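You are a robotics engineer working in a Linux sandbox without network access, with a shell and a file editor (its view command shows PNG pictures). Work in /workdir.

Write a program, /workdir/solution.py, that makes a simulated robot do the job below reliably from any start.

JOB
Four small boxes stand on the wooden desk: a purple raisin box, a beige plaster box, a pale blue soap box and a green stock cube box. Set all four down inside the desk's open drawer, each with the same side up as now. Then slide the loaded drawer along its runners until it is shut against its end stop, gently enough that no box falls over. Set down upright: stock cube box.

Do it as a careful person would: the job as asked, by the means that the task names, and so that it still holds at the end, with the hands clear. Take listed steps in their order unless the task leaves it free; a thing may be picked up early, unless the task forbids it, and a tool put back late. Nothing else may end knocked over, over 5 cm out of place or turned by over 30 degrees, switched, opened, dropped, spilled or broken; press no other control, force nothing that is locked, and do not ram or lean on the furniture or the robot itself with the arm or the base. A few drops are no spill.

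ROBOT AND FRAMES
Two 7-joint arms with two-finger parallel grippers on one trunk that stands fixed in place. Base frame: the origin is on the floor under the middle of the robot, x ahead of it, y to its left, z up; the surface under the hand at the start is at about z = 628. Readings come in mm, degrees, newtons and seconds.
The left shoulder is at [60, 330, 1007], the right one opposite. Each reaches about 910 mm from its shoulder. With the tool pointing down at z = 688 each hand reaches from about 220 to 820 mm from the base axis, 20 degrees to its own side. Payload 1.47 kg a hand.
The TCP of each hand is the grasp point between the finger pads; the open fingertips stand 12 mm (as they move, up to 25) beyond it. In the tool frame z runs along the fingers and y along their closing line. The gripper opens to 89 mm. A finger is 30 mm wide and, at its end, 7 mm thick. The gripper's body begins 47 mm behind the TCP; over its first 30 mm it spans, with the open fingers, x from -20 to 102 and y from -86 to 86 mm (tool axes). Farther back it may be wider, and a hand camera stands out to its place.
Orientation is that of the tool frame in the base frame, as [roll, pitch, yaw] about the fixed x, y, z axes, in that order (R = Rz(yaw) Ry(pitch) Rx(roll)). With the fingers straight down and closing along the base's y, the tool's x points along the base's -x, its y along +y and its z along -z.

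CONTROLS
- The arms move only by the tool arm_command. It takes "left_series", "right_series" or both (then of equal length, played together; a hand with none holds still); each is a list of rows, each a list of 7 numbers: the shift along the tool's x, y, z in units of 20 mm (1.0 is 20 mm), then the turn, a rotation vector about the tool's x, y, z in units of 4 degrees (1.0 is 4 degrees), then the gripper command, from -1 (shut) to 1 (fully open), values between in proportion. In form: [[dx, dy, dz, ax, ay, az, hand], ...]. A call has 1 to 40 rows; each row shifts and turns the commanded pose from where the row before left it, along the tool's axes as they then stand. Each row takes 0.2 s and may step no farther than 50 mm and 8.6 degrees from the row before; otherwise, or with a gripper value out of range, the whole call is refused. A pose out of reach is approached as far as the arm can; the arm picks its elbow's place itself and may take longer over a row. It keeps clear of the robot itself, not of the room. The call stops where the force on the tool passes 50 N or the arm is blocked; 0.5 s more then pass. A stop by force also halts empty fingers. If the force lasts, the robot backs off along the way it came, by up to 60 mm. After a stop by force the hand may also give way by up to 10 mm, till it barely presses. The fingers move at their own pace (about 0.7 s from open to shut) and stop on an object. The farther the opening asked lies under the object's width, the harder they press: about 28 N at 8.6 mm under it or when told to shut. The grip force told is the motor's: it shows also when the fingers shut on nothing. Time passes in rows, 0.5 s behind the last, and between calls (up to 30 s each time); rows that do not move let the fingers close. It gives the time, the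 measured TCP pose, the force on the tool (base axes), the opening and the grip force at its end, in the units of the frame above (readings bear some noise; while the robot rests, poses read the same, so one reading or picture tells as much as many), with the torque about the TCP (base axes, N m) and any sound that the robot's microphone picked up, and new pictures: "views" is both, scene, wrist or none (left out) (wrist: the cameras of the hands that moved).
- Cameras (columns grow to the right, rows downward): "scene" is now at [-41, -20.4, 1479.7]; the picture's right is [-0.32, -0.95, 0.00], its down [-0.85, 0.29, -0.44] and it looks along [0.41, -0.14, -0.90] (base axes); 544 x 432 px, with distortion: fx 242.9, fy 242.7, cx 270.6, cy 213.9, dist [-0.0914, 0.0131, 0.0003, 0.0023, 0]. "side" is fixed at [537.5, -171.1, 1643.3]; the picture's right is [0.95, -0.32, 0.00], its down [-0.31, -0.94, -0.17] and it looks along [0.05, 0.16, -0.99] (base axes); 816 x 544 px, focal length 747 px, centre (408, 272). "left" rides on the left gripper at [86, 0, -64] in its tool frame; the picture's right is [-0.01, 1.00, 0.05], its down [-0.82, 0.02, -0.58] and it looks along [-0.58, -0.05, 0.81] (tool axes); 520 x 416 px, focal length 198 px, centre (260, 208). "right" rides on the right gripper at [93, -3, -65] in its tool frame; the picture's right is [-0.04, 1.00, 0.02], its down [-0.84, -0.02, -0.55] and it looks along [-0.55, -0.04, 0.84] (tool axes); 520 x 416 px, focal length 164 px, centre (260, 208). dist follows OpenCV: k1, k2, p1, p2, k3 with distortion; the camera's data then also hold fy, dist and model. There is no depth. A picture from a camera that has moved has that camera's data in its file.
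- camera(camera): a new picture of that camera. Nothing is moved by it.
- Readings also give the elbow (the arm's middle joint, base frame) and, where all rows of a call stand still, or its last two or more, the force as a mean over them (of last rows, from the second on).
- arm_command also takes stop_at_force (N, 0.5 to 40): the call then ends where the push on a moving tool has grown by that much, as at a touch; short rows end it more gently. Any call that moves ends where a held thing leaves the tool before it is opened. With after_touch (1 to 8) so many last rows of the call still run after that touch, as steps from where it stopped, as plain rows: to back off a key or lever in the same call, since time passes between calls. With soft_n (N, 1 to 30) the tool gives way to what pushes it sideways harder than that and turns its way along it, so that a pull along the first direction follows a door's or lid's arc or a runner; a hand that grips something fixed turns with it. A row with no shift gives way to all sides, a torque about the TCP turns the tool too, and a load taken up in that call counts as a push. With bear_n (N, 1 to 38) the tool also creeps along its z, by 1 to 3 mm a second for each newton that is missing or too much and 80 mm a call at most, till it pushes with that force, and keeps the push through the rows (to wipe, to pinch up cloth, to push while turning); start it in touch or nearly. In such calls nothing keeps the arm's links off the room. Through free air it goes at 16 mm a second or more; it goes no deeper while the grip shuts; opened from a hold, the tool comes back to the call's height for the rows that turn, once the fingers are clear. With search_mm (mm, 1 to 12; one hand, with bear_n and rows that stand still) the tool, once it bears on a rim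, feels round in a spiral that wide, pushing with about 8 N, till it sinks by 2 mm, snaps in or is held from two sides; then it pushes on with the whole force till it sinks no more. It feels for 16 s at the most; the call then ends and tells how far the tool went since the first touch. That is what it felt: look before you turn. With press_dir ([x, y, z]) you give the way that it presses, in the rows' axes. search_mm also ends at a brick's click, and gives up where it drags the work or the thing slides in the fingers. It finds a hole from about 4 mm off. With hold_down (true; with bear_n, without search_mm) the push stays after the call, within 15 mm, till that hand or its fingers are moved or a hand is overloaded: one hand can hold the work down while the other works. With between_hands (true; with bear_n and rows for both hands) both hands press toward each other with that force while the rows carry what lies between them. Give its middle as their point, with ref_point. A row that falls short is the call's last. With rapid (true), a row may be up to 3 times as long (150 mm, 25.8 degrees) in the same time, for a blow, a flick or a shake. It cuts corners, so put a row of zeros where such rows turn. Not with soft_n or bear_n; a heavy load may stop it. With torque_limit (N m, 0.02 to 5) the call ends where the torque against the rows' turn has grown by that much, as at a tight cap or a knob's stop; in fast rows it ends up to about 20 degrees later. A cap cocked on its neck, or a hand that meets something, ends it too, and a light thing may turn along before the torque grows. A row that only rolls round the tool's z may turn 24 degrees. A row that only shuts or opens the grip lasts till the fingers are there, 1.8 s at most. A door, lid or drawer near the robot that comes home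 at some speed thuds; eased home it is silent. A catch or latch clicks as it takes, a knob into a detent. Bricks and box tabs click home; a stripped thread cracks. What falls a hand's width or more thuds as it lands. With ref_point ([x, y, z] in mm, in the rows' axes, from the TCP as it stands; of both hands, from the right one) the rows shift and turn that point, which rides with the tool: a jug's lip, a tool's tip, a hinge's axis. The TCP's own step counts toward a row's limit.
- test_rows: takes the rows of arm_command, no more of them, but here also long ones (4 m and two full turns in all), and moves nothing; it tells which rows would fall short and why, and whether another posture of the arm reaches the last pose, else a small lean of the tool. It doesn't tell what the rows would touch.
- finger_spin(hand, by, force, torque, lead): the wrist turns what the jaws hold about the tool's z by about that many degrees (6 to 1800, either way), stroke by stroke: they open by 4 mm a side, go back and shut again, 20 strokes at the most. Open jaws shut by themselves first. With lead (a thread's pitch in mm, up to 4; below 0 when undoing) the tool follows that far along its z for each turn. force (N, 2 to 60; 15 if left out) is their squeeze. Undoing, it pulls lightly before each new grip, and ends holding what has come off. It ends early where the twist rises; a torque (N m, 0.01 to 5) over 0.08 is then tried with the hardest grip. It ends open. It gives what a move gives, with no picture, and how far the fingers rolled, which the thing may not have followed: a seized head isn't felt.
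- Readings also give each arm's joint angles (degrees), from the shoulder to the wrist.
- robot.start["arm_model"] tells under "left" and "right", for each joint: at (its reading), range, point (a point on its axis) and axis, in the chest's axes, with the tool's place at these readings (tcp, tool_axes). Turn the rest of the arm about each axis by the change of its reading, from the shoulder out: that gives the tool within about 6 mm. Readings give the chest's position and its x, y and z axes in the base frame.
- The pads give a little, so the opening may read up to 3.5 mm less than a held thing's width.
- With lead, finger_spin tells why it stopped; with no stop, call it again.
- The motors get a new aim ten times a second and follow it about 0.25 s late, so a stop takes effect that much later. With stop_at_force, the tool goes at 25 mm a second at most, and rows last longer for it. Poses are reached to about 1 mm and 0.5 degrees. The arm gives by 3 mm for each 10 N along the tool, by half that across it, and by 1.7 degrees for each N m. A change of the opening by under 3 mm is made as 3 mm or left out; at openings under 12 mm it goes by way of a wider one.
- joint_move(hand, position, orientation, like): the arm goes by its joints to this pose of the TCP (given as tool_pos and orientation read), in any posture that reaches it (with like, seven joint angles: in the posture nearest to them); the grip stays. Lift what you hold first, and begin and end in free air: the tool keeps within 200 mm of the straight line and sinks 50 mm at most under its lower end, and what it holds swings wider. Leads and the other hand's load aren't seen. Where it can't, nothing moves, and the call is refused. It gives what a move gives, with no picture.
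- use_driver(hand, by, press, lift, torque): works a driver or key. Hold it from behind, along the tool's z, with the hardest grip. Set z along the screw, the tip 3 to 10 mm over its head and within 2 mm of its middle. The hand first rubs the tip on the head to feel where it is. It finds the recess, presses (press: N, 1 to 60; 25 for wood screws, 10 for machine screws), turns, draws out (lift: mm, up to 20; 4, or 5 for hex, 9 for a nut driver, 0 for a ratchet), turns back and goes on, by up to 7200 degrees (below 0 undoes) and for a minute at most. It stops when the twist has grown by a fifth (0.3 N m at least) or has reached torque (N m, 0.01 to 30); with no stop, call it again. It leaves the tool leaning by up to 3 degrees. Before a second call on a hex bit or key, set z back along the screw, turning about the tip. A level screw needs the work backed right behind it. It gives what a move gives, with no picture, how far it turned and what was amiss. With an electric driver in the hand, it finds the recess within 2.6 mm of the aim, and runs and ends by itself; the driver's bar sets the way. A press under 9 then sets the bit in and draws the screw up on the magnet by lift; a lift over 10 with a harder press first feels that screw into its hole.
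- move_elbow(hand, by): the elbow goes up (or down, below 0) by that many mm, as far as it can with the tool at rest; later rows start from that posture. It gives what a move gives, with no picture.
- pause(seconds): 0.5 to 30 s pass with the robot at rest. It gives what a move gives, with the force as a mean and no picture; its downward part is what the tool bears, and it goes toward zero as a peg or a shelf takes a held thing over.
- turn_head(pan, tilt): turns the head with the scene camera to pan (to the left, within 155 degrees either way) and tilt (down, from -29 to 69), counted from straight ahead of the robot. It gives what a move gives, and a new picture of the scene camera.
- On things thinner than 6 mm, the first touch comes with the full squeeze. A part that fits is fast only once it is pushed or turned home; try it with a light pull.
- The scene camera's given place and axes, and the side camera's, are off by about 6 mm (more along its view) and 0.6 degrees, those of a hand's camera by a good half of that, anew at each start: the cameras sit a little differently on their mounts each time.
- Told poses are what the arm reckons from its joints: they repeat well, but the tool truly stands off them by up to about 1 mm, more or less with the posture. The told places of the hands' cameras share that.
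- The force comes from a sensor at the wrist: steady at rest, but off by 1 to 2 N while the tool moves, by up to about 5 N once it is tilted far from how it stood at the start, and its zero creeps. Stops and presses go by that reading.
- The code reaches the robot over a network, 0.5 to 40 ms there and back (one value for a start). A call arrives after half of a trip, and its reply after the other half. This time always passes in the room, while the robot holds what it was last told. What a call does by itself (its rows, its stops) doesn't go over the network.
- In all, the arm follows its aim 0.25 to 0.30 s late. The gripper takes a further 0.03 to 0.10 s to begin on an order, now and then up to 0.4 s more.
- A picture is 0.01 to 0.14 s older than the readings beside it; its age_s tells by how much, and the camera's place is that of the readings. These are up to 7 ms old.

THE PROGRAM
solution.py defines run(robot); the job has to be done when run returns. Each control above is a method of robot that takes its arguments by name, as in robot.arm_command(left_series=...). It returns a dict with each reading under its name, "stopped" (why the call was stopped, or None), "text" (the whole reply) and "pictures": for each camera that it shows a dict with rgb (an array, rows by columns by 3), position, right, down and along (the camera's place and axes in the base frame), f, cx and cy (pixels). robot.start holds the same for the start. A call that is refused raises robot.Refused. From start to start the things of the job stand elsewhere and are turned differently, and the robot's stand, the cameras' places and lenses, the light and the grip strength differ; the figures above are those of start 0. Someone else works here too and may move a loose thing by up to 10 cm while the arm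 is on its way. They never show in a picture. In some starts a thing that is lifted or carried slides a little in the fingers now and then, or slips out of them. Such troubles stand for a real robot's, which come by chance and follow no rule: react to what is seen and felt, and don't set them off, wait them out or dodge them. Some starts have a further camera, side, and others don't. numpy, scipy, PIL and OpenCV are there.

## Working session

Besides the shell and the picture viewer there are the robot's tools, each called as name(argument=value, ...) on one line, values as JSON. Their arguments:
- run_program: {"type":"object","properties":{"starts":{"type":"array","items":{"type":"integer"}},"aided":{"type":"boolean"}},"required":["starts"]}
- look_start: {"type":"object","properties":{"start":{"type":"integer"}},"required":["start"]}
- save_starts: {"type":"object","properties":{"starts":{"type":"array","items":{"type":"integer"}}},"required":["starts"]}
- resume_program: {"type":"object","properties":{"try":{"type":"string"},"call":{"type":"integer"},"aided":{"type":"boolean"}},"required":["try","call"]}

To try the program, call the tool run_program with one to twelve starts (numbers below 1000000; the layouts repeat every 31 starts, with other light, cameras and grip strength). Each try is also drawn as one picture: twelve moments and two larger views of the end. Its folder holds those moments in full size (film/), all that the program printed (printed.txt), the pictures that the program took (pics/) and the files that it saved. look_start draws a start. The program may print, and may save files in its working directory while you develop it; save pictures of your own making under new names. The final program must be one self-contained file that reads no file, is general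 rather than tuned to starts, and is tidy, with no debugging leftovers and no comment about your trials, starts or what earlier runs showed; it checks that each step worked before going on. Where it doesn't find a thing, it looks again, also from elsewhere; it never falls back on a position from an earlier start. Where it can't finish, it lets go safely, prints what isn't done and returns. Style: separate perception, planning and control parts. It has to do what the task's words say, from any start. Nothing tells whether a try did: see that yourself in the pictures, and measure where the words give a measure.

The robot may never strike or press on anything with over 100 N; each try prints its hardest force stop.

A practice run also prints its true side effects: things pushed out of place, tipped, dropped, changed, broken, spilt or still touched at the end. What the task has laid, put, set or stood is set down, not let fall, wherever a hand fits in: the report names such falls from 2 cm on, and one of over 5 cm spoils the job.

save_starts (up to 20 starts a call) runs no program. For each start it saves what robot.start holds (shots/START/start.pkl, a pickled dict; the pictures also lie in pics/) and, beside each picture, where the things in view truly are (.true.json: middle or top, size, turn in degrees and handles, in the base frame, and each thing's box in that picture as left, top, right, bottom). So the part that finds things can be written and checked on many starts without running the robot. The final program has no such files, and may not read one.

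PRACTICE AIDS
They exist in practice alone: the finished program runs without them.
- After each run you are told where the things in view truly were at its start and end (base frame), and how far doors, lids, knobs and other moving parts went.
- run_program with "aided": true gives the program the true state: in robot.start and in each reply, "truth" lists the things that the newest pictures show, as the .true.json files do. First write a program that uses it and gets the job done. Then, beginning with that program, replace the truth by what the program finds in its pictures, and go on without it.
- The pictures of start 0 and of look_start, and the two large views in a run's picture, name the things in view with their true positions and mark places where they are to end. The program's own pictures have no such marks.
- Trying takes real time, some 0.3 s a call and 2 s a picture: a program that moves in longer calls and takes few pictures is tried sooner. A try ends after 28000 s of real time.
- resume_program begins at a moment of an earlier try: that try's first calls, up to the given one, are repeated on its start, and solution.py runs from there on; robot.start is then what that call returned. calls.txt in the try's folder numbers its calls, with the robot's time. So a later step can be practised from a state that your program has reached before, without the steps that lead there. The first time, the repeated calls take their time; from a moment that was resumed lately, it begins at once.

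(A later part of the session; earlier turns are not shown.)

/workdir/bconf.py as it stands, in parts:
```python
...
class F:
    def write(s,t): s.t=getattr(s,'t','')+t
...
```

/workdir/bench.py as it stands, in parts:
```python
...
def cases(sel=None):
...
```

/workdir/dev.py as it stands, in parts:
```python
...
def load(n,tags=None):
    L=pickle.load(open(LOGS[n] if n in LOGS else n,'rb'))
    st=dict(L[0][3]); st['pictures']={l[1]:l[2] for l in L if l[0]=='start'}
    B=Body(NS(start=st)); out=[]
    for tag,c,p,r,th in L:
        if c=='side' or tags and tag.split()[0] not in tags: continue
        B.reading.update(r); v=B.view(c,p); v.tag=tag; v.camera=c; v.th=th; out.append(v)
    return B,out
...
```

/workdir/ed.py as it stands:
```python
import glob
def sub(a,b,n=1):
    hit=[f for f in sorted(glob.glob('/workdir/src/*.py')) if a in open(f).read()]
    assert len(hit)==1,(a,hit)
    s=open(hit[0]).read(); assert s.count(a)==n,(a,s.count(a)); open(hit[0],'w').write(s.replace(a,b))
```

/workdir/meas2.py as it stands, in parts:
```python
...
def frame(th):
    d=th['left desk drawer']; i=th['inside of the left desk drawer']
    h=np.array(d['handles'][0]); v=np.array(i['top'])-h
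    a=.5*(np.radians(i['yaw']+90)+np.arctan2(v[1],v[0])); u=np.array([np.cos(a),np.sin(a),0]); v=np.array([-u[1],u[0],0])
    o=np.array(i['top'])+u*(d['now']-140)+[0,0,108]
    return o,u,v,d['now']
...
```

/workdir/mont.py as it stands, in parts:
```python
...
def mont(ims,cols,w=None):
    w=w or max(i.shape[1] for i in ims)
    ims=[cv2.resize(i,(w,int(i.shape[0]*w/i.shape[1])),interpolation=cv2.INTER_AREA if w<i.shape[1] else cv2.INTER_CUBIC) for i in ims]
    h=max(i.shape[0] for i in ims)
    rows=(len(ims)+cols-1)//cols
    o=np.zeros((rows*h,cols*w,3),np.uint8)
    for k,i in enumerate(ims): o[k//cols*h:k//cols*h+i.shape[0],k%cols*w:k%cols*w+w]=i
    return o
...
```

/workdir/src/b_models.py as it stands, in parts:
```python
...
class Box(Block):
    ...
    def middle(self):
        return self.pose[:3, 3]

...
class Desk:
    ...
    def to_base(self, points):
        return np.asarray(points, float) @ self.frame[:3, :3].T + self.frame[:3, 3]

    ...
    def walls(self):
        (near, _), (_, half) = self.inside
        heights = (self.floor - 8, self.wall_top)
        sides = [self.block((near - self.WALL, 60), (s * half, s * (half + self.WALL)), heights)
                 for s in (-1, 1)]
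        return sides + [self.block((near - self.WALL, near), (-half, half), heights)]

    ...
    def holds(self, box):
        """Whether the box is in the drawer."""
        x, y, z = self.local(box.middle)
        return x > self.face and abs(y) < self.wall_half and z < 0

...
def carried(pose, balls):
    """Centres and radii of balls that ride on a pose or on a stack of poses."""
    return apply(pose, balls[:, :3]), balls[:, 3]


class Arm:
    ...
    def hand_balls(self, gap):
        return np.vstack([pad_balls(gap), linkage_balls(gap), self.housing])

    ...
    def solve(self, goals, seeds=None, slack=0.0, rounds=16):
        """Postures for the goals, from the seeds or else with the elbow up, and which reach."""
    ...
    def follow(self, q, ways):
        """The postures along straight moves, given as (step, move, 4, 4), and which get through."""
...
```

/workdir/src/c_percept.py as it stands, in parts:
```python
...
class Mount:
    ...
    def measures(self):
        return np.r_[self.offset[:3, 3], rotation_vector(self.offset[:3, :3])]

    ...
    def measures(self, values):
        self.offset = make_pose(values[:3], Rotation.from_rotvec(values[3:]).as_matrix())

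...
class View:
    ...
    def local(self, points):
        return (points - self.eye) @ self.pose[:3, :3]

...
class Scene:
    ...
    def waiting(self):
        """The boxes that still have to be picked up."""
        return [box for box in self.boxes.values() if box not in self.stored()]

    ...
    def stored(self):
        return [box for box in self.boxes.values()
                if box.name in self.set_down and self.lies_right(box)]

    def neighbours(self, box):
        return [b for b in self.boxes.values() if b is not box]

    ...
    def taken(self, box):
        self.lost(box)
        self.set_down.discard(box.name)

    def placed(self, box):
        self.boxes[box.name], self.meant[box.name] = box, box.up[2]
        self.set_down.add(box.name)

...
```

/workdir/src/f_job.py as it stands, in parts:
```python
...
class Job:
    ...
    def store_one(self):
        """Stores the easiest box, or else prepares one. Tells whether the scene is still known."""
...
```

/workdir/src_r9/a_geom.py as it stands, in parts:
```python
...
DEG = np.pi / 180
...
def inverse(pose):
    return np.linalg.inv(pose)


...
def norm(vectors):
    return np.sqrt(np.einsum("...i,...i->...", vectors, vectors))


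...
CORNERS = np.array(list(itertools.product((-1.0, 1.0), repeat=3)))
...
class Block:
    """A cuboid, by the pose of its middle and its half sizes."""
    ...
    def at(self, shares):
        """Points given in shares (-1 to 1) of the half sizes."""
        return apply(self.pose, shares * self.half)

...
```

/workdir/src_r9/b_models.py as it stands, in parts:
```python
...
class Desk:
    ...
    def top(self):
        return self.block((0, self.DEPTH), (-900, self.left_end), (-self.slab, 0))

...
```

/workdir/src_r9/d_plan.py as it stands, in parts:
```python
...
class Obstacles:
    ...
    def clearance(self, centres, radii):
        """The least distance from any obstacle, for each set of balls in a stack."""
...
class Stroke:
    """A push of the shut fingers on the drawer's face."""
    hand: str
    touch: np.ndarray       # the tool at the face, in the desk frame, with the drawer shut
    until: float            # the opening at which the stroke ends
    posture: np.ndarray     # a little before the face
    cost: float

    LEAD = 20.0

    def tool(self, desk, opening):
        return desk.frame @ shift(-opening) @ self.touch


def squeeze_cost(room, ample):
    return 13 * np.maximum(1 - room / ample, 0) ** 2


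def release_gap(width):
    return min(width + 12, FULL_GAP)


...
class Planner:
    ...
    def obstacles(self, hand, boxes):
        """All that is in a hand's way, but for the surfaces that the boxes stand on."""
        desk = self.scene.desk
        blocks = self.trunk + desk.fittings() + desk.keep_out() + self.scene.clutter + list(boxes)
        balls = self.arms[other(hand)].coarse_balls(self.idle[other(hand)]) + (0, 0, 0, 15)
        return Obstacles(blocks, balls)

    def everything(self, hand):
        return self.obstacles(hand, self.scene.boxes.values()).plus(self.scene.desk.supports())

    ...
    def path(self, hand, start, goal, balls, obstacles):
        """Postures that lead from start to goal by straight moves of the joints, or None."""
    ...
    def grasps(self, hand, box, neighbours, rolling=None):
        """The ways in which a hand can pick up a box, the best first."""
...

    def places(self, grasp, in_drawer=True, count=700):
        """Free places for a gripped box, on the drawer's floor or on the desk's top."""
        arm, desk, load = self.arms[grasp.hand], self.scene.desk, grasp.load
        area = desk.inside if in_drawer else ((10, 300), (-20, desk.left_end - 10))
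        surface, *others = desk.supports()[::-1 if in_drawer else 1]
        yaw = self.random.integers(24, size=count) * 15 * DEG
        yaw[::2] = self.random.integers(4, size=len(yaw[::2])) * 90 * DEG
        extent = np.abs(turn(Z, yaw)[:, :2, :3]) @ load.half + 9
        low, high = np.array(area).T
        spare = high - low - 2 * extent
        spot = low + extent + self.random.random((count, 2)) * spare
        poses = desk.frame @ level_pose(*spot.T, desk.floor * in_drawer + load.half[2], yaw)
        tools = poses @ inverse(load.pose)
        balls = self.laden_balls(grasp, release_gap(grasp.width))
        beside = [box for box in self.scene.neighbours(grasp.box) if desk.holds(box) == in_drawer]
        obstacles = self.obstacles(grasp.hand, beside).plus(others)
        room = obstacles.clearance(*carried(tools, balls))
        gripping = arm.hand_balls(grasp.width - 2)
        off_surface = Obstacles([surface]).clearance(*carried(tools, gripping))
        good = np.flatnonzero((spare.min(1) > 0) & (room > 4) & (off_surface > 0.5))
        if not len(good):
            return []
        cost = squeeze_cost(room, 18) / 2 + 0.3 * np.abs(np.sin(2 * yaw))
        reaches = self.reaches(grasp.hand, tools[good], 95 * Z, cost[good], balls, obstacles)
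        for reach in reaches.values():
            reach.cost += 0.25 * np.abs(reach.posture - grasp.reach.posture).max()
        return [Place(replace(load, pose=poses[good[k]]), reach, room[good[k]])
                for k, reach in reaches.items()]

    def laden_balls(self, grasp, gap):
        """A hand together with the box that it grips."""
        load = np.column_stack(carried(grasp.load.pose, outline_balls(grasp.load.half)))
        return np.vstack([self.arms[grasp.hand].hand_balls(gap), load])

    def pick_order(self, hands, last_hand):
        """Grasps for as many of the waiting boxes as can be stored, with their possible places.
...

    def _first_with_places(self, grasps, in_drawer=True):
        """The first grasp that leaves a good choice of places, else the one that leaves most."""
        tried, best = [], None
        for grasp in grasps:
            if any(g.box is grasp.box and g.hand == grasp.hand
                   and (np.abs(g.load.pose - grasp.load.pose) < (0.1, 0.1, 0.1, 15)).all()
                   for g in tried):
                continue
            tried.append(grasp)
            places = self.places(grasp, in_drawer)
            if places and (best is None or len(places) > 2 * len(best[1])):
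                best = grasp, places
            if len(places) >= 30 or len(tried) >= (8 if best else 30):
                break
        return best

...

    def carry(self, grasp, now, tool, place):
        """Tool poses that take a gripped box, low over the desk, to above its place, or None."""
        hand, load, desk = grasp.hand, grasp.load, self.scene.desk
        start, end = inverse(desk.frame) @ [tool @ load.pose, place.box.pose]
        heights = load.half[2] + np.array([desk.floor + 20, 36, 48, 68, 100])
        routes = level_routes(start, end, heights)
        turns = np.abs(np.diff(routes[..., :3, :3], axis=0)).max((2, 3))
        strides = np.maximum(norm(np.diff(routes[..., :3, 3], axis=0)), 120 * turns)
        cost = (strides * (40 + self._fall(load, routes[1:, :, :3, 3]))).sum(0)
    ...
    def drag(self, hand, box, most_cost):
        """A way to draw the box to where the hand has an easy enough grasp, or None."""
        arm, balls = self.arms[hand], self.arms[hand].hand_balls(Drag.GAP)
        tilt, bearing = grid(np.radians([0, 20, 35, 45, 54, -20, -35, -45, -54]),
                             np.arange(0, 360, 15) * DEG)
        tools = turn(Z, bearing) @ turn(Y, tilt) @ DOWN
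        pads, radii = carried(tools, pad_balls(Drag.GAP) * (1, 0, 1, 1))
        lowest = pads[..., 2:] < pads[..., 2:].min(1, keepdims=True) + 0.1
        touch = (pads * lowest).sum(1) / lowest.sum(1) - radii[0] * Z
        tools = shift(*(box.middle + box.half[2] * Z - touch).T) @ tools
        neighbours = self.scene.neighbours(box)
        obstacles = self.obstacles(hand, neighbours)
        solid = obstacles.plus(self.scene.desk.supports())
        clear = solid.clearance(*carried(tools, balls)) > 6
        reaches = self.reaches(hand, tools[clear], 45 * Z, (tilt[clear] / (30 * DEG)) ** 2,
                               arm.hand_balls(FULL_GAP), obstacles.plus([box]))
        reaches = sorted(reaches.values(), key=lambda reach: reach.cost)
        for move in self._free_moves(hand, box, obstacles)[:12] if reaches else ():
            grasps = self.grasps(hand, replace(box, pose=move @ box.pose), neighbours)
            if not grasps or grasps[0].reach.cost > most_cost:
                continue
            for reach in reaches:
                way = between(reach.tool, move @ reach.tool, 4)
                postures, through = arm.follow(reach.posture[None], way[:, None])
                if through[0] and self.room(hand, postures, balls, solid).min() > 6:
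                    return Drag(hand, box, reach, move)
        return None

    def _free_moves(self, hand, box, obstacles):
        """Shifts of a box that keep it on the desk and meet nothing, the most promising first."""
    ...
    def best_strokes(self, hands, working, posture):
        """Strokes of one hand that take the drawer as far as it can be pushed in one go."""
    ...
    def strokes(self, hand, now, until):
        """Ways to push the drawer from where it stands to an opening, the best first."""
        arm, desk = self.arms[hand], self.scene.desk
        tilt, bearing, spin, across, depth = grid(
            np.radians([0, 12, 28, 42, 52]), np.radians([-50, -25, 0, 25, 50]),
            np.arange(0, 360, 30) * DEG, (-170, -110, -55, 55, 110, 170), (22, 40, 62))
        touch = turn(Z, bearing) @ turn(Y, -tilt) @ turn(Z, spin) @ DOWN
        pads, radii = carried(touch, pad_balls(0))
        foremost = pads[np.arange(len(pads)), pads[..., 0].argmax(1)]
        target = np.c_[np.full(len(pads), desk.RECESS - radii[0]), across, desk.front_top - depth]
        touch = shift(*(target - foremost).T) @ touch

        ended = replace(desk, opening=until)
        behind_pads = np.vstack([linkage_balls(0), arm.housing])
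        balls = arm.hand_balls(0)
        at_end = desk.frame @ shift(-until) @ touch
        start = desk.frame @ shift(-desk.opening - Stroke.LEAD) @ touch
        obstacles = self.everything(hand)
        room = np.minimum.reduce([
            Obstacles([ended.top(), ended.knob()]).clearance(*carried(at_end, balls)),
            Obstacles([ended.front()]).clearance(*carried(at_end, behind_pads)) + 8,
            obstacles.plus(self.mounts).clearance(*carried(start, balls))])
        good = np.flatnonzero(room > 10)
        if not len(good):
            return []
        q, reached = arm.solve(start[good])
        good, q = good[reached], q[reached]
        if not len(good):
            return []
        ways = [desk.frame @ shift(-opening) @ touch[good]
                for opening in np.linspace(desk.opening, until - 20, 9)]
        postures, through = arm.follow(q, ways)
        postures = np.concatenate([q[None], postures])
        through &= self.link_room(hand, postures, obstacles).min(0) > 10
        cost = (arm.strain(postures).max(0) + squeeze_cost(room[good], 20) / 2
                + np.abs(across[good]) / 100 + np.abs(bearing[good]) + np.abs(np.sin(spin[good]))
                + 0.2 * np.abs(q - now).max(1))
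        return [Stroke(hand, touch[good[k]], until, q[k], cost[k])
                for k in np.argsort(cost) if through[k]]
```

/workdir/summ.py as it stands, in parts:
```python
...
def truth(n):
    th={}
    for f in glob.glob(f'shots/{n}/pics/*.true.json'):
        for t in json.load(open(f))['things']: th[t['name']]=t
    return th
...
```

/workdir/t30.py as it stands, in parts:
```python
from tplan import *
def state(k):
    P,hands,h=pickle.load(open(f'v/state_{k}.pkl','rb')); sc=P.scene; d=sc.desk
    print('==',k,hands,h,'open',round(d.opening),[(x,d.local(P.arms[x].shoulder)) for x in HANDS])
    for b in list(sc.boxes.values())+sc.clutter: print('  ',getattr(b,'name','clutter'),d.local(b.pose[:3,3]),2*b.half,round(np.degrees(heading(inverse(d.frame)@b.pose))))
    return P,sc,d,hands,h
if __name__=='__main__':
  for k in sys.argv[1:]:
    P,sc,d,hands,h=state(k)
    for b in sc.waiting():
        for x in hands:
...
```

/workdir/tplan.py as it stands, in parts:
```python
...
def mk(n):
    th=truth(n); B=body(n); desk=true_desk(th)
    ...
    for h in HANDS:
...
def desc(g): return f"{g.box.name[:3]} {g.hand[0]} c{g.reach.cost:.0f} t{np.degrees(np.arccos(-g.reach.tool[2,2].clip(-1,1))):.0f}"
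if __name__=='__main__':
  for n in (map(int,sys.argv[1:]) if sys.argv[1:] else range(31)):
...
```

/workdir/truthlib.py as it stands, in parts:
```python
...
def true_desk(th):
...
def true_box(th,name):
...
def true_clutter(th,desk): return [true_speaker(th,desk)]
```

```bash
cd /workdir && cat > t36.py <<'P'
from t30 import *
for k in sys.argv[1:]:
    P,sc,d,hands,h=state(k)
    b=sc.boxes['plaster box']
    for x in hands:
        t0=time.time(); g=P.grasps(x,b,[n for n in sc.neighbours(b) if d.holds(n)]); t1=time.time()
        n=[len(P.places(y)) for y in g[:60]]; print(x,len(g),'%.2f %.2f'%(t1-t0,(time.time()-t1)/max(len(n),1)),' '.join(f'{desc(y)[6:]}:{m}' for y,m in zip(g,n)))
    t0=time.time(); print([(desc(g),len(p)) for g,p in P.pick_order(hands,h)],time.time()-t0)
P
python t36.py 138_12 138_108
```

```text
== 138_12 ['left', 'right'] left open 224 [('left', array([-329.,  728.,  267.])), ('right', array([-766.3,  233.8,  267. ]))]
   raisin box [ 31.5 216.4  11. ] [60.5 41.6 21.9] 166
   plaster box [266.6 123.2  12.4] [99.9 65.4 24.9] 180
   soap box [27.8 -5.7 15. ] [88.4 56.4 30. ] -87
   stock cube box [115.3 118.5  24.8] [69.5 29.7 49.6] 151
   clutter [ 149. -117.  100.] [132. 176. 200.] 0
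left 80 0.21 0.04 c7 t54:9 c8 t45:4 c8 t46:4 c8 t45:6 c8 t37:10 c8 t37:10 c9 t36:4 c9 t36:11 c9 t54:5 c9 t46:3 c9 t45:7 c9 t54:5 c9 t54:1 c9 t54:5 c10 t54:4 c10 t54:7 c10 t45:11 c10 t45:13 c11 t46:7 c11 t37:14 c11 t37:16 c11 t54:2 c11 t46:16 c11 t54:6 c11 t36:11 c11 t36:14 c11 t37:7 c11 t37:14 c11 t54:5 c12 t54:9 c12 t37:6 c12 t37:18 c12 t46:16 c12 t54:4 c12 t45:10 c12 t46:16 c12 t46:4 c12 t54:4 c12 t54:12 c13 t37:3 c13 t37:11 c13 t46:7 c13 t54:6 c13 t29:12 c13 t29:14 c13 t54:5 c14 t54:0 c14 t54:10 c14 t46:5 c14 t54:8 c14 t37:18 c14 t37:19 c14 t37:21 c14 t37:24 c14 t54:13 c14 t46:15 c14 t46:14 c15 t54:10 c15 t54:7 c15 t46:4
right 0 0.13 0.00 
[('rai l c0 t0', 80), ('sto l c0 t14', 157), ('soa l c1 t28', 44), ('pla l c7 t54', 8)] 3.31284761428833
== 138_108 ['left', 'right'] left open 224 [('left', array([-327.6,  728.9,  267.1])), ('right', array([-765.9,  235.5,  267.1]))]
   raisin box [-96. 155. -96.] [60.  42.6 22. ] 90
   stock cube box [-127.8   77.1  -82.1] [68.6 29.9 49.7] 90
   soap box [-71.5  -5.8 -92.1] [88.  56.3 29.8] -45
   plaster box [ 92.5 248.6  12.5] [100.3  64.3  24.9] -175
   clutter [ 149. -117.  100.] [132. 176. 200.] 0
left 352 0.22 0.04 c0 t0:0 c0 t0:0 c0 t7:0 c0 t7:0 c0 t7:0 c0 t7:0 c0 t14:0 c0 t14:0 c0 t14:0 c0 t14:0 c0 t0:0 c0 t0:0 c0 t0:0 c0 t0:0 c0 t7:0 c0 t7:0 c0 t7:0 c0 t7:0 c0 t7:0 c0 t7:0 c0 t7:0 c0 t7:0 c0 t14:0 c0 t14:0 c0 t14:0 c0 t14:0 c0 t14:0 c0 t14:0 c0 t14:0 c0 t14:0 c1 t21:0 c1 t21:0 c1 t21:0 c1 t21:0 c1 t21:0 c1 t21:0 c1 t21:0 c1 t21:0 c1 t21:0 c1 t21:0 c1 t21:0 c1 t21:0 c1 t0:0 c1 t0:0 c1 t0:0 c1 t0:0 c1 t28:0 c1 t28:0 c1 t7:0 c1 t7:0 c1 t7:0 c1 t7:0 c1 t7:0 c1 t7:0 c1 t7:0 c1 t7:0 c1 t14:0 c1 t14:0 c1 t14:0 c1 t14:0
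right 173 0.20 0.04 c2 t36:2 c2 t36:1 c2 t45:2 c3 t45:0 c3 t45:2 c3 t28:2 c3 t54:2 c4 t54:0 c4 t36:0 c4 t36:0 c4 t36:0 c4 t54:0 c4 t54:0 c5 t45:0 c5 t36:11 c5 t45:3 c5 t36:2 c5 t28:2 c5 t45:3 c5 t36:0 c6 t54:0 c6 t45:1 c6 t54:2 c6 t28:21 c6 t37:2 c6 t54:0 c6 t36:2 c6 t54:2 c6 t46:1 c6 t36:0 c6 t36:0 c6 t36:2 c6 t37:0 c7 t45:1 c7 t46:0 c7 t37:0 c7 t36:2 c7 t36:0 c7 t45:0 c7 t36:1 c7 t46:2 c7 t46:0 c7 t37:0 c7 t45:2 c7 t54:2 c7 t45:1 c7 t45:2 c7 t29:2 c7 t54:0 c7 t46:2 c7 t28:0 c7 t36:0 c7 t45:0 c7 t54:0 c7 t54:0 c8 t46:1 c8 t28:5 c8 t45:1 c8 t29:2 c8 t36:0
[] 1.6338415145874023
```

```bash
cd /workdir && python - <<'P'
from bench import *
T={int(k):th for k,st,sh,th in cases() if k[0]!='L'}; T.update({n:truth(n) for n in range(40)})
pickle.dump(T,open('v/truths.pkl','wb'))
for L in (0,3,14,19,24,28):
    for n in sorted(T):
        if n%31==L:
            th=T[n]; d=true_desk(th); o=f'{n:3d} o{d.opening:.0f} {d.measures[:2].round()} {np.degrees(d.measures[3]):.0f} '
            for k in list(TN.values())+['speaker']:
                if k in th: o+=f"| {k.split()[-1 if 'of' in k else 0][:3]} {d.local(np.array(th[k]['centre']))[:2].round().astype(int).tolist()} {(th[k]['yaw']-np.degrees(d.measures[3]))%360:.0f} h{np.ptp(th[k]['foot_top_z']):.0f} "
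            print(o)
P
```

```text
  0 o278 [ 574. -170.] 4 | rai [87, 196] 264 h22 | pla [211, 45] 195 h25 | soa [65, -6] 0 h30 | sto [143, 184] 275 h50 | spe [146, -86] 278 h190 
 31 o278 [ 574. -170.] 4 | rai [87, 196] 264 h22 | pla [211, 45] 195 h25 | soa [65, -6] 0 h30 | sto [143, 184] 275 h50 | spe [146, -86] 278 h190 
 93 o278 [ 574. -170.] 4 | rai [87, 196] 264 h22 | pla [211, 45] 195 h25 | soa [65, -6] 0 h30 | sto [143, 184] 275 h50 | spe [146, -86] 278 h190 
  3 o229 [ 504. -689.] 5 | rai [95, 228] 109 h22 | pla [267, 75] 317 h25 | soa [73, 75] 52 h30 | sto [251, 221] 238 h50 | spe [143, -89] 272 h190 
 34 o229 [ 504. -689.] 5 | rai [95, 228] 109 h22 | pla [267, 75] 317 h25 | soa [73, 75] 52 h30 | sto [251, 221] 238 h50 
 96 o229 [ 503. -689.] 5 | rai [96, 228] 109 h22 | pla [268, 74] 317 h25 | soa [74, 75] 52 h30 | sto [251, 221] 238 h50 | spe [144, -89] 272 h190 
 14 o225 [787.   2.] 42 | rai [35, 214] 345 h22 | pla [268, 120] 179 h25 | soa [29, -6] 272 h30 | sto [118, 117] 331 h50 
138 o225 [787.   2.] 42 | rai [35, 214] 345 h22 | pla [268, 120] 179 h25 | soa [29, -6] 272 h30 | sto [118, 117] 331 h50 | spe [146, -85] 268 h190 
 19 o277 [ 503. -170.] -4 | rai [70, 91] 284 h22 | pla [220, 200] 311 h25 | soa [65, -7] 0 h30 | sto [203, 56] 202 h50 | spe [149, -88] 274 h190 
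143 o277 [ 503. -170.] -4 | rai [70, 91] 284 h22 | pla [220, 200] 311 h25 | soa [65, -7] 0 h30 | sto [203, 56] 202 h50 | spe [149, -88] 274 h190 
 24 o256 [ 559. -116.] 0 | rai [124, 201] 272 h22 | pla [217, 199] 72 h25 | soa [66, -7] 0 h30 | sto [169, 32] 282 h50 | spe [146, -86] 278 h130 
148 o256 [ 559. -116.] 0 | rai [124, 201] 272 h22 | pla [217, 199] 72 h25 | soa [66, -7] 0 h30 | sto [169, 32] 282 h50 | spe [146, -86] 278 h130 
 28 o292 [ 750. -293.] 41 | rai [177, 97] 47 h22 | pla [58, 236] 217 h25 | soa [40, 43] 46 h30 | sto [234, 209] 347 h50 
121 o292 [ 750. -293.] 41 | rai [177, 97] 47 h22 | pla [58, 236] 217 h25 | soa [40, 43] 46 h30 | sto [234, 209] 347 h50 | spe [141, -85] 267 h190 
```

```bash
cd /workdir && python - <<'P'
from ed import sub
s=open('src/d_plan.py').read()
a=s.index('    def _first_with_places'); b=s.index('    def carry(')
s=s[:a]+'''    def _first_with_places(self, grasps, in_drawer=True, most_tries=150):
        """The first grasp that leaves a good choice of places, else the one that leaves most."""
        tried, best = [], None
        for grasp in grasps:
            if any(g.box is grasp.box and g.hand == grasp.hand
                   and (np.abs(g.load.pose - grasp.load.pose) < (0.16, 0.16, 0.16, 22)).all()
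                   for g in tried):
                continue
            tried.append(grasp)
            places = self.places(grasp, in_drawer)
            if places and (best is None or len(places) > 2 * len(best[1])):
                best, most_tries = (grasp, places), min(most_tries, len(tried) + 8)
            if len(places) >= 40 or len(tried) >= most_tries:
                break
        return best

    def arrange(self, order):
        """Places for the first box of an order, those first that suit the boxes that follow.

        For a waiting box that is not in the order, as much room is kept as for the largest.
        """
        largest = max(order, key=lambda choice: choice[0].load.half[:2].prod())
        order = order + [largest] * (len(self.scene.waiting()) - len(order))
        choices = [places[:30] + sorted(places[30:], key=lambda place: place.reach.cost)[:30]
                   for _, places in order]
        totals = np.zeros([len(places) for places in choices], np.float32)
        index = np.indices(totals.shape, sparse=True)
        for i, ((grasp, _), places) in enumerate(zip(order, choices)):
            totals += np.float32([place.reach.cost for place in places])[index[i]]
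            laden = carried(np.array([place.reach.tool for place in places]),
                            self.laden_balls(grasp, release_gap(grasp.width)))
            for j, earlier in enumerate(choices[:i]):
                room = np.float32([Obstacles([place.box]).clearance(*laden) for place in earlier])
                totals += np.where(room > 5, squeeze_cost(room, 18) / 2, 20)[index[j], index[i]]
        return [choices[0][k] for k in np.argsort(totals.reshape(len(totals), -1).min(1))]

'''+s[b:]
open('src/d_plan.py','w').write(s)
sub('count=700','count=1100')
sub('''            if not grasps or grasps[0].reach.cost > most_cost:
                continue
''','''            easy = [grasp for grasp in grasps if grasp.reach.cost < most_cost]
            if not self._first_with_places(easy, most_tries=30):
                continue
''')
sub('''            np.radians([0, 12, 28, 42, 52]), np.radians([-50, -25, 0, 25, 50]),
            np.arange(0, 360, 30) * DEG, (-170, -110, -55, 55, 110, 170), (22, 40, 62))''','''            np.radians([-12, 0, 12, 28, 42, 52]), np.radians([-50, -25, 0, 25, 50]),
            np.arange(0, 360, 30) * DEG, (-195, -150, -100, -55, 55, 100, 150, 195), (14, 26, 42, 62))''')
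sub('good = np.flatnonzero(room > 10)','good = np.flatnonzero(room > 4)')
sub('.min(0) > 10\n','.min(0) > 4\n')
sub('LEAD = 20.0','LEAD = 14.0')
sub('''squeeze_cost(room[good], 20) / 2
''','''squeeze_cost(room[good], 14) + 8 / depth[good]
''')
P
cat > tsim.py <<'P'
from tplan import *
def sim(n,m,shut=True):
    P,sc,arms,hands=mk(n); d=sc.desk
    if m!=n:
        th=truth(m); dm=true_desk(th); T=d.frame@inverse(dm.frame)
        sc.boxes={k:replace(b,pose=T@b.pose) for k in TN for b in [true_box(th,k)]}; sc.clutter=[Block(T@c.pose,c.half+2) for c in true_clutter(th,dm)]
    sc.set_down=set(TN); hands.sort(key=lambda h:norm(arms[h].shoulder-d.to_base([60,100,0]))); o=[]
    job=Job.__new__(Job); job.scene,job.hands,job.approaches,job.drags,job.dead_ends=sc,hands,Counter(),Counter(),0
    class M:
        hand=hands[0]
        def plan(s,as_parked=0): return P
        def grip(s,g,_): s.hand=g.hand; sc.taken(g.box); o.append(desc(g))
        def put(s,g,pl):
            p=pl[0]; q=arms[g.hand].solve(g.reach.tool[None],g.reach.posture,slack=4*DEG)[0][0]; w=P.carry(g,q,g.reach.tool,p)
            o[-1]+=' r%.0f'%p.room+(' NOCARRY' if w is None else '')+('' if d.holds(p.box) else ' DESK'); sc.placed(p.box)
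        def drag(s,g): s.hand=g.hand; g.box.pose=g.move@g.box.pose; o.append('DRAG '+g.box.name[:3])
    job.motions=M(); t0=time.time()
    try:
        for _ in range(10):
            if sc.waiting(): job.store_one()
    except Trouble as e: o.append('FAIL '+str([(b.name[:3],[round(norm(b.middle-a.shoulder)) for a in arms.values()]) for b in sc.waiting()]))
    if shut:
        h=job.motions.hand; s=P.best_strokes(hands,h,P.idle[h])
        ok=s and next((i for i,x in enumerate(s[:8]) if P.path(x.hand,P.idle[x.hand],x.posture,arms[x.hand].hand_balls(0),P.everything(x.hand))),'NOPATH')
        o.append(f'{len(s)} {s[0].hand[0]} u{s[0].until:.0f} c{s[0].cost:.1f} t{np.degrees(np.arccos(-s[0].touch[2,2].clip(-1,1))):.0f} p{ok}' if s else 'NOSTROKE')
    print(n,m,' | '.join(o),'%.0fs'%(time.time()-t0),flush=True)
if __name__=='__main__':
    half,off=int(sys.argv[1]),int(sys.argv[2])
    for n in (map(int,sys.argv[3:]) if sys.argv[3:] else range(half,31,2)): sim(n,(n+off)%31,not off)
P
export OMP_NUM_THREADS=1 OPENBLAS_NUM_THREADS=1; (python tsim.py 0 0 & python tsim.py 1 0; wait) 2>&1 | sort -n;  python t36.py 138_108 | tail -1
```

```text
0 0 rai r c1 t0 r18 | sto r c1 t21 r17 | soa r c1 t21 r22 | pla r c6 t22 r19 NOCARRY | 4 r u0 c10.1 t28 p0 11s
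1 1 sto l c0 t0 r20 | rai l c0 t0 r27 | pla l c0 t7 r20 NOCARRY | soa l c2 t21 r23 | 470 l u0 c1.9 t42 p0 10s
2 2 rai r c0 t0 r13 | pla r c0 t7 r16 | sto r c0 t14 r16 | soa r c1 t14 r13 | 30 l u0 c2.8 t28 p1 11s
3 3 rai r c0 t0 r16 | soa r c0 t0 r11 | sto r c0 t0 r17 | pla r c0 t14 r17 | 820 r u0 c1.7 t42 p0 10s
4 4 rai l c0 t0 r24 | pla l c0 t0 r17 | sto l c0 t0 r20 | soa l c1 t14 r23 | 598 l u0 c1.5 t42 p0 9s
5 5 pla r c0 t0 r21 | rai r c0 t0 r17 | soa r c0 t7 r19 | sto r c2 t36 r16 | 716 r u0 c1.6 t42 p0 11s
6 6 sto r c0 t0 r17 | soa r c0 t0 r14 | rai r c0 t0 r13 | pla r c3 t28 r16 NOCARRY | 857 r u0 c1.6 t42 p0 11s
7 7 rai l c0 t0 r18 | sto l c0 t0 r22 | pla l c0 t0 r15 | soa l c5 t0 r14 | 497 l u0 c1.6 t42 p0 9s
8 8 pla r c0 t14 r9 | soa r c5 t16 r14 | DRAG rai | rai r c2 t28 r5 | DRAG sto | sto r c3 t28 r12 | 526 r u0 c1.7 t42 p0 11s
9 9 rai r c0 t0 r12 | soa r c0 t0 r7 | sto r c0 t0 r17 | pla r c0 t7 r13 | 837 r u0 c1.6 t42 p0 10s
10 10 pla l c0 t0 r33 | soa l c0 t7 r17 | sto l c0 t14 r16 | rai l c3 t36 r17 | 1726 l u103 c1.4 t12 p0 13s
11 11 rai l c0 t0 r14 | sto l c0 t0 r11 | soa l c6 t7 r13 | pla l c0 t0 r12 | 311 l u0 c1.8 t42 p0 9s
12 12 rai l c0 t0 r23 | soa l c0 t7 r18 | sto l c2 t36 r5 | DRAG pla | pla l c0 t14 r17 | 324 l u0 c2.2 t42 p0 10s
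13 13 pla l c0 t7 r17 | soa l c0 t14 r13 | sto l c2 t7 r17 | DRAG rai | rai l c0 t14 r18 | 261 l u0 c2.4 t42 p0 12s
14 14 rai l c0 t0 r9 | sto l c0 t14 r18 | soa l c6 t36 r12 | FAIL [('pla', [886, 1070])] | 397 l u0 c1.6 t42 p0 19s
15 15 rai l c0 t0 r33 | sto l c0 t0 r20 | pla l c0 t0 r20 | soa l c1 t14 r18 | 461 l u0 c1.9 t42 p0 8s
16 16 rai l c0 t0 r18 | pla l c0 t7 r15 | soa l c1 t14 r18 | sto l c3 t36 r23 | 285 l u0 c2.0 t52 p0 9s
17 17 rai l c0 t0 r19 | pla l c0 t0 r16 | sto l c0 t0 r17 | soa l c1 t14 r17 | 457 l u0 c2.0 t42 p0 7s
18 18 pla r c0 t0 r23 | soa r c0 t7 r17 | sto r c1 t28 r22 | rai l c1 t21 r16 | 1 r u0 c10.7 t42 p0 11s
19 19 rai r c0 t0 r19 | sto r c0 t0 r25 | soa r c1 t14 r16 | pla l c0 t14 r23 | 138 l u97 c1.5 t0 p1 11s
20 20 rai r c0 t0 r12 | soa r c0 t0 r8 | sto r c1 t21 r8 | pla r c5 t16 r13 | 295 r u0 c1.7 t42 p2 14s
21 21 sto r c0 t14 r23 | rai r c3 t45 r9 | pla r c5 t22 r14 | soa r c6 t22 r13 | 448 r u0 c2.1 t42 p0 9s
22 22 sto l c0 t0 r19 | pla l c0 t0 r18 | rai l c0 t0 r29 NOCARRY | soa l c1 t14 r19 | 126 l u0 c2.7 t52 p0 9s
23 23 sto l c0 t0 r12 | pla l c1 t14 r8 | soa r c1 t14 r14 | rai r c3 t45 r7 | 608 r u0 c1.8 t42 p0 12s
24 24 rai r c1 t21 r26 | sto l c1 t28 r13 | pla r c3 t36 r14 | DRAG soa | soa r c0 t7 r17 | 5 r u0 c8.1 t28 p0 10s
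25 25 rai l c0 t0 r18 | sto l c0 t0 r19 | pla l c1 t28 r22 | soa l c6 t8 r17 | 160 l u0 c2.8 t42 p0 9s
26 26 rai l c0 t0 r38 | sto l c0 t0 r19 | soa l c0 t0 r23 | DRAG pla | pla l c0 t0 r14 | 69 l u0 c2.9 t42 p0 9s
27 27 sto l c0 t0 r19 | soa l c0 t0 r13 | rai l c1 t28 r17 | DRAG pla | pla l c1 t21 r16 | 273 l u0 c2.0 t52 p0 12s
28 28 soa r c0 t0 r20 | pla r c0 t0 r24 | sto r c1 t28 r22 | rai r c1 t21 r16 | 671 r u0 c1.7 t42 p0 11s
29 29 rai l c0 t0 r18 | pla l c0 t0 r18 | sto l c0 t0 r17 | soa l c1 t14 r20 | 442 l u0 c1.7 t42 p0 8s
30 30 rai r c0 t0 r8 | sto r c0 t14 r11 | soa r c1 t14 r11 | DRAG pla | pla l c0 t14 r7 | 569 r u0 c2.0 t42 p0 12s
[('pla r c2 t36', 4)] 2.114811420440674
```

```bash
cd /workdir && python - <<'P'
from ed import sub
sub('''        """The first grasp that leaves a good choice of places, else the one that leaves most."""
        tried, best = [], None
        for grasp in grasps:
''','''        """A grasp that is easy and leaves a good choice of places, with these places; or None."""
        tried, best, least = [], None, np.inf
        for grasp in sorted(grasps, key=lambda grasp: grasp.reach.cost):
            if grasp.reach.cost + 1.8 > least or len(tried) == most_tries:
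                break
''')
sub('''            if places and (best is None or len(places) > 2 * len(best[1])):
                best, most_tries = (grasp, places), min(most_tries, len(tried) + 8)
            if len(places) >= 40 or len(tried) >= most_tries:
                break
''','''            if places and (cost := grasp.reach.cost + 14 / np.sqrt(len(places))) < least:
                best, least, most_tries = (grasp, places), cost, min(most_tries, len(tried) + 25)
''')
sub('''            ranked = sorted((g for box in waiting for g in options[box]),
                            key=lambda g: g.reach.cost + 1.0 * (g.hand != last_hand))
            choice = self._first_with_places(ranked)
''','''            choice = self._with_places([grasp for box in waiting for grasp in options[box]])
''')
sub('''            taken, last_hand = choice[0].box, choice[0].hand
''','''            taken = choice[0].box
''')
sub('def pick_order(self, hands, last_hand)','def pick_order(self, hands)')
sub('pick_order(self.hands, self.motions.hand)','pick_order(self.hands)')
sub('self._first_with_places(sorted(grasps, key=lambda g: g.reach.cost), False)','self._with_places(grasps, False)')
sub('def _first_with_places','def _with_places')
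sub('''            grasps = self.grasps(hand, replace(box, pose=move @ box.pose), neighbours)
            easy = [grasp for grasp in grasps if grasp.reach.cost < most_cost]
            if not self._first_with_places(easy, most_tries=30):
''','''            moved = replace(box, pose=move @ box.pose)
            easy = [grasp for taker in takers for grasp in self.grasps(taker, moved, neighbours)
                    if grasp.reach.cost < most_cost]
            if not self._with_places(easy, most_tries=60):
''')
sub('''    def drag(self, hand, box, most_cost):
        """A way to draw the box to where the hand has an easy enough grasp, or None."""''','''    def drag(self, hand, box, takers, most_cost):
        """A way to draw the box to where one of the takers can store it easily enough, or None."""''')
sub('planner.drag(hand, box, min(','planner.drag(hand, box, self.hands, min(')
sub('''        """Strokes of one hand that take the drawer as far as it can be pushed in one go."""
        for until in self.scene.desk.opening * np.array([0, 0.35, 0.6, 0.8]):
            found = [stroke for hand in hands for stroke in
                     self.strokes(hand, posture if hand == working else self.idle[hand], until)]
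            if found:
                best = min(found, key=lambda stroke: stroke.cost + (stroke.hand != working))
                return [stroke for stroke in found if stroke.hand == best.hand]
        return []
''','''        """Strokes of one hand, the best first; short ones count where long ones are cramped."""
        found = [stroke for left in (0, 0.35, 0.6, 0.8) for hand in hands for stroke in
                 self.strokes(hand, posture if hand == working else self.idle[hand], left)]
        found.sort(key=lambda stroke: stroke.cost + (stroke.hand != working))
        return [stroke for stroke in found if stroke.hand == found[0].hand]
''')
sub('''    def strokes(self, hand, now, until):
        """Ways to push the drawer from where it stands to an opening, the best first."""
        arm, desk = self.arms[hand], self.scene.desk
''','''    def strokes(self, hand, now, left):
        """Ways to push the drawer till this share of its opening is left."""
        arm, desk = self.arms[hand], self.scene.desk
        until = left * desk.opening
        if 0 < until < 60:
            return []
''')
sub('''                + 0.2 * np.abs(q - now).max(1))
        return [Stroke(hand, touch[good[k]], until, q[k], cost[k])
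                for k in np.argsort(cost) if through[k]]''','''                + 0.2 * np.abs(q - now).max(1) + 5 * np.sqrt(left))
        return [Stroke(hand, touch[good[k]], until, q[k], cost[k]) for k in np.flatnonzero(through)]''')
sub('places[:5]','places[:8]')
P
sed -i 's/pick_order(hands,h)/pick_order(hands)/' t36.py tplan.py
python - <<'P'
s=open('/workdir/tsim.py').read()
s=s.replace("p=pl[0]; q=","q=").replace("w=P.carry(g,q,g.reach.tool,p)","w,p=next(((w,p) for p in pl[:8] for w in [P.carry(g,q,g.reach.tool,p)] if w is not None),(None,pl[0]))")
open('/workdir/tsim.py','w').write(s)
P
export OMP_NUM_THREADS=1 OPENBLAS_NUM_THREADS=1; (python tsim.py 0 0 & python tsim.py 1 0; wait) 2>&1 | sort -n > v/sim.txt; grep -E "FAIL|NO|DRAG|DESK| c[4-9]| c1[0-9]| r[0-9] | u[1-9]|Err" v/sim.txt
```

```text
0 0 sto l c1 t14 r34 | rai r c0 t0 r18 | soa l c1 t14 r21 | pla r c6 t22 r21 | 4938 r u97 c5.2 t0 p0 15s
6 6 sto r c0 t0 r17 | soa r c0 t0 r14 | rai r c0 t0 r13 | pla r c1 t21 r13 NOCARRY | 19988 r u0 c1.6 t42 p0 25s
8 8 pla r c0 t14 r7 | soa r c1 t21 r8 | sto r c4 t45 r13 | DRAG rai | rai r c1 t14 r10 | 15646 r u0 c1.7 t42 p0 15s
9 9 rai r c0 t0 r12 | sto r c0 t0 r18 | pla r c0 t7 r9 | soa r c0 t14 r14 | 19122 r u0 c1.6 t42 p0 20s
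10 10 pla l c0 t0 r33 | soa l c0 t7 r17 | sto l c0 t14 r16 | rai l c3 t36 r21 | 6076 l u103 c4.4 t12 p0 19s
11 11 rai l c0 t0 r14 | sto l c0 t0 r11 | soa l c6 t7 r9 | pla l c0 t0 r14 | 9770 l u0 c1.8 t42 p0 21s
12 12 rai l c0 t0 r23 | soa l c0 t7 r18 | sto l c2 t36 r21 | FAIL [('pla', [903, 945])] | 15184 l u0 c2.2 t42 p0 41s
13 13 pla l c0 t7 r19 | soa r c0 t14 r17 | sto l c2 t7 r9 | DRAG rai | rai r c0 t7 r22 | 15620 r u0 c1.6 t42 p0 29s
14 14 rai l c0 t0 r5 | sto l c0 t14 r13 | soa l c1 t28 r8 | DRAG pla | pla l c3 t45 r10 | 9526 l u0 c1.6 t42 p0 27s
16 16 rai l c0 t0 r15 | pla l c0 t7 r15 | sto l c3 t36 r19 | soa r c1 t14 r7 | 16093 r u0 c1.7 t42 p0 27s
18 18 pla r c0 t0 r15 | soa r c0 t7 r17 | rai l c1 t21 r19 | sto r c1 t28 r20 | 5490 r u82 c4.1 t0 p0 18s
19 19 rai r c0 t0 r19 | sto r c0 t0 r18 | pla l c0 t14 r20 | soa r c1 t14 r14 | 461 r u97 c5.2 t0 p0 16s
20 20 rai l c0 t0 r11 | sto l c0 t0 r17 | soa r c0 t14 r15 | pla r c5 t16 r12 | 14488 r u0 c1.7 t42 p3 30s
21 21 sto r c0 t14 r17 | rai r c3 t45 r18 | soa r c5 t28 r12 | pla r c5 t22 r15 | 15424 r u0 c2.1 t42 p0 20s
24 24 rai l c0 t0 r13 | sto l c1 t28 r15 | pla r c3 t36 r19 | DRAG soa | soa r c0 t7 r19 | 6893 r u90 c4.1 t0 p0 22s
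25 25 rai l c0 t0 r18 | sto l c0 t0 r19 | pla l c1 t28 r25 | soa l c6 t8 r15 | 6998 l u0 c2.8 t42 p0 19s
26 26 rai l c0 t0 r38 | sto l c0 t0 r19 | soa l c0 t0 r23 | DRAG pla | pla l c0 t0 r13 | 11279 l u0 c2.9 t42 p0 25s
27 27 sto l c0 t0 r19 | soa l c0 t0 r6 | rai l c1 t28 r15 | DRAG pla | pla l c1 t21 r14 | 14428 l u0 c2.0 t52 p0 28s
30 30 rai r c0 t0 r8 | sto r c0 t14 r15 | soa r c1 t14 r13 | DRAG pla | pla r c1 t21 r6 | 17248 r u0 c2.0 t42 p0 25s
```

```bash
cd /workdir && sed -i "s/    print(n,m,' | '.join(o),'%.0fs'%(time.time()-t0),flush=True)/&; return P,sc,hands/" tsim.py && cat > t37.py <<'P'
from tsim import *
M=[]
for n in map(int,sys.argv[1:]):
    P,sc,hands=sim(n,n,False); d=sc.desk; b=true_box(truth(n),'plaster box'); stored={k:v for k,v in sc.boxes.items() if k!=b.name}
    im=np.full((600,600,3),255,np.uint8); px=lambda p:np.int32(np.c_[300-d.local(p)[:,1],320-d.local(p)[:,0]])
    def rect(b,c): cv2.polylines(im,[px(b.at(CORNERS[[0,2,6,4]]))],True,c,1)
    for x in d.walls()+[d.top()]+sc.clutter+list(stored.values())+[b]+P.trunk[:1]: rect(x,(0,0,0))
    for h in hands:
        sc.boxes=dict(stored,**{b.name:b}); mv=P._free_moves(h,b,P.obstacles(h,stored.values()))[:12]
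        print(h,d.local(P.arms[h].shoulder),len(mv))
        for m in mv[:4]:
            c=replace(b,pose=m@b.pose); rect(c,(200,200,0)); g=P.grasps(h,c,list(stored.values())); sc.boxes=dict(stored); w=P._with_places(g); sc.boxes={}; e=P._with_places(g)
            print('  ',d.local(c.middle),len(g),g and desc(g[0]),w and (desc(w[0]),len(w[1])),e and (desc(e[0]),len(e[1])))
            for p in e[1] if e else (): cv2.circle(im,px(p.box.middle[None])[0].tolist(),1,(0,0,255) if h=='right' else (255,0,0),-1)
    M.append(im)
cv2.imwrite('v/a.png',mont(M,2))
P
python t37.py 12 14
```

```text
12 12 rai l c0 t0 r23 | soa l c0 t7 r18 | sto l c2 t36 r21 | FAIL [('pla', [903, 945])] 24s
left [-592.9  401.1  272.2] 12
   [106.2 116.9  12. ] 346 pla l c0 t14 None ('pla l c0 t14', 491)
   [98.  89.4 12. ] 343 pla l c0 t14 None ('pla l c0 t14', 479)
   [121.2 141.4  12. ] 342 pla l c0 t14 None ('pla l c0 t14', 518)
   [97.2 60.7 12. ] 332 pla l c0 t14 None ('pla l c0 t14', 479)
right [-640.3 -257.2  272.2] 12
   [97.2 60.7 12. ] 279 pla r c1 t28 None ('pla r c1 t28', 154)
   [98.  89.4 12. ] 289 pla r c2 t36 None ('pla r c2 t36', 127)
   [132.   64.3  12. ] 185 pla r c3 t36 None ('pla r c3 t36', 109)
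   [132.5  83.9  12. ] 153 pla r c3 t45 None ('pla r c3 t45', 106)
14 14 rai l c0 t0 r5 | sto l c0 t14 r13 | soa l c1 t28 r8 | DRAG pla | pla l c3 t45 r10 11s
left [-322.5  729.4  266.9] 12
   [191.9 198.9  12. ] 337 pla l c0 t14 ('pla l c4 t36', 4) ('pla l c0 t14', 104)
   [174.1 176.4  12. ] 349 pla l c0 t14 ('pla l c4 t36', 5) ('pla l c0 t14', 116)
   [215. 216.  12.] 348 pla l c0 t14 ('pla l c4 t36', 3) ('pla l c0 t14', 117)
   [162.7 150.1  12. ] 329 pla l c1 t21 ('pla l c2 t36', 2) ('pla l c1 t21', 176)
right [-763.5  238.3  266.9] 12
   [158.5 121.7  12. ] 0 [] None None
   [162.7 150.1  12. ] 0 [] None None
   [161.8  93.1  12. ] 0 [] None None
   [174.1 176.4  12. ] 0 [] None None
```

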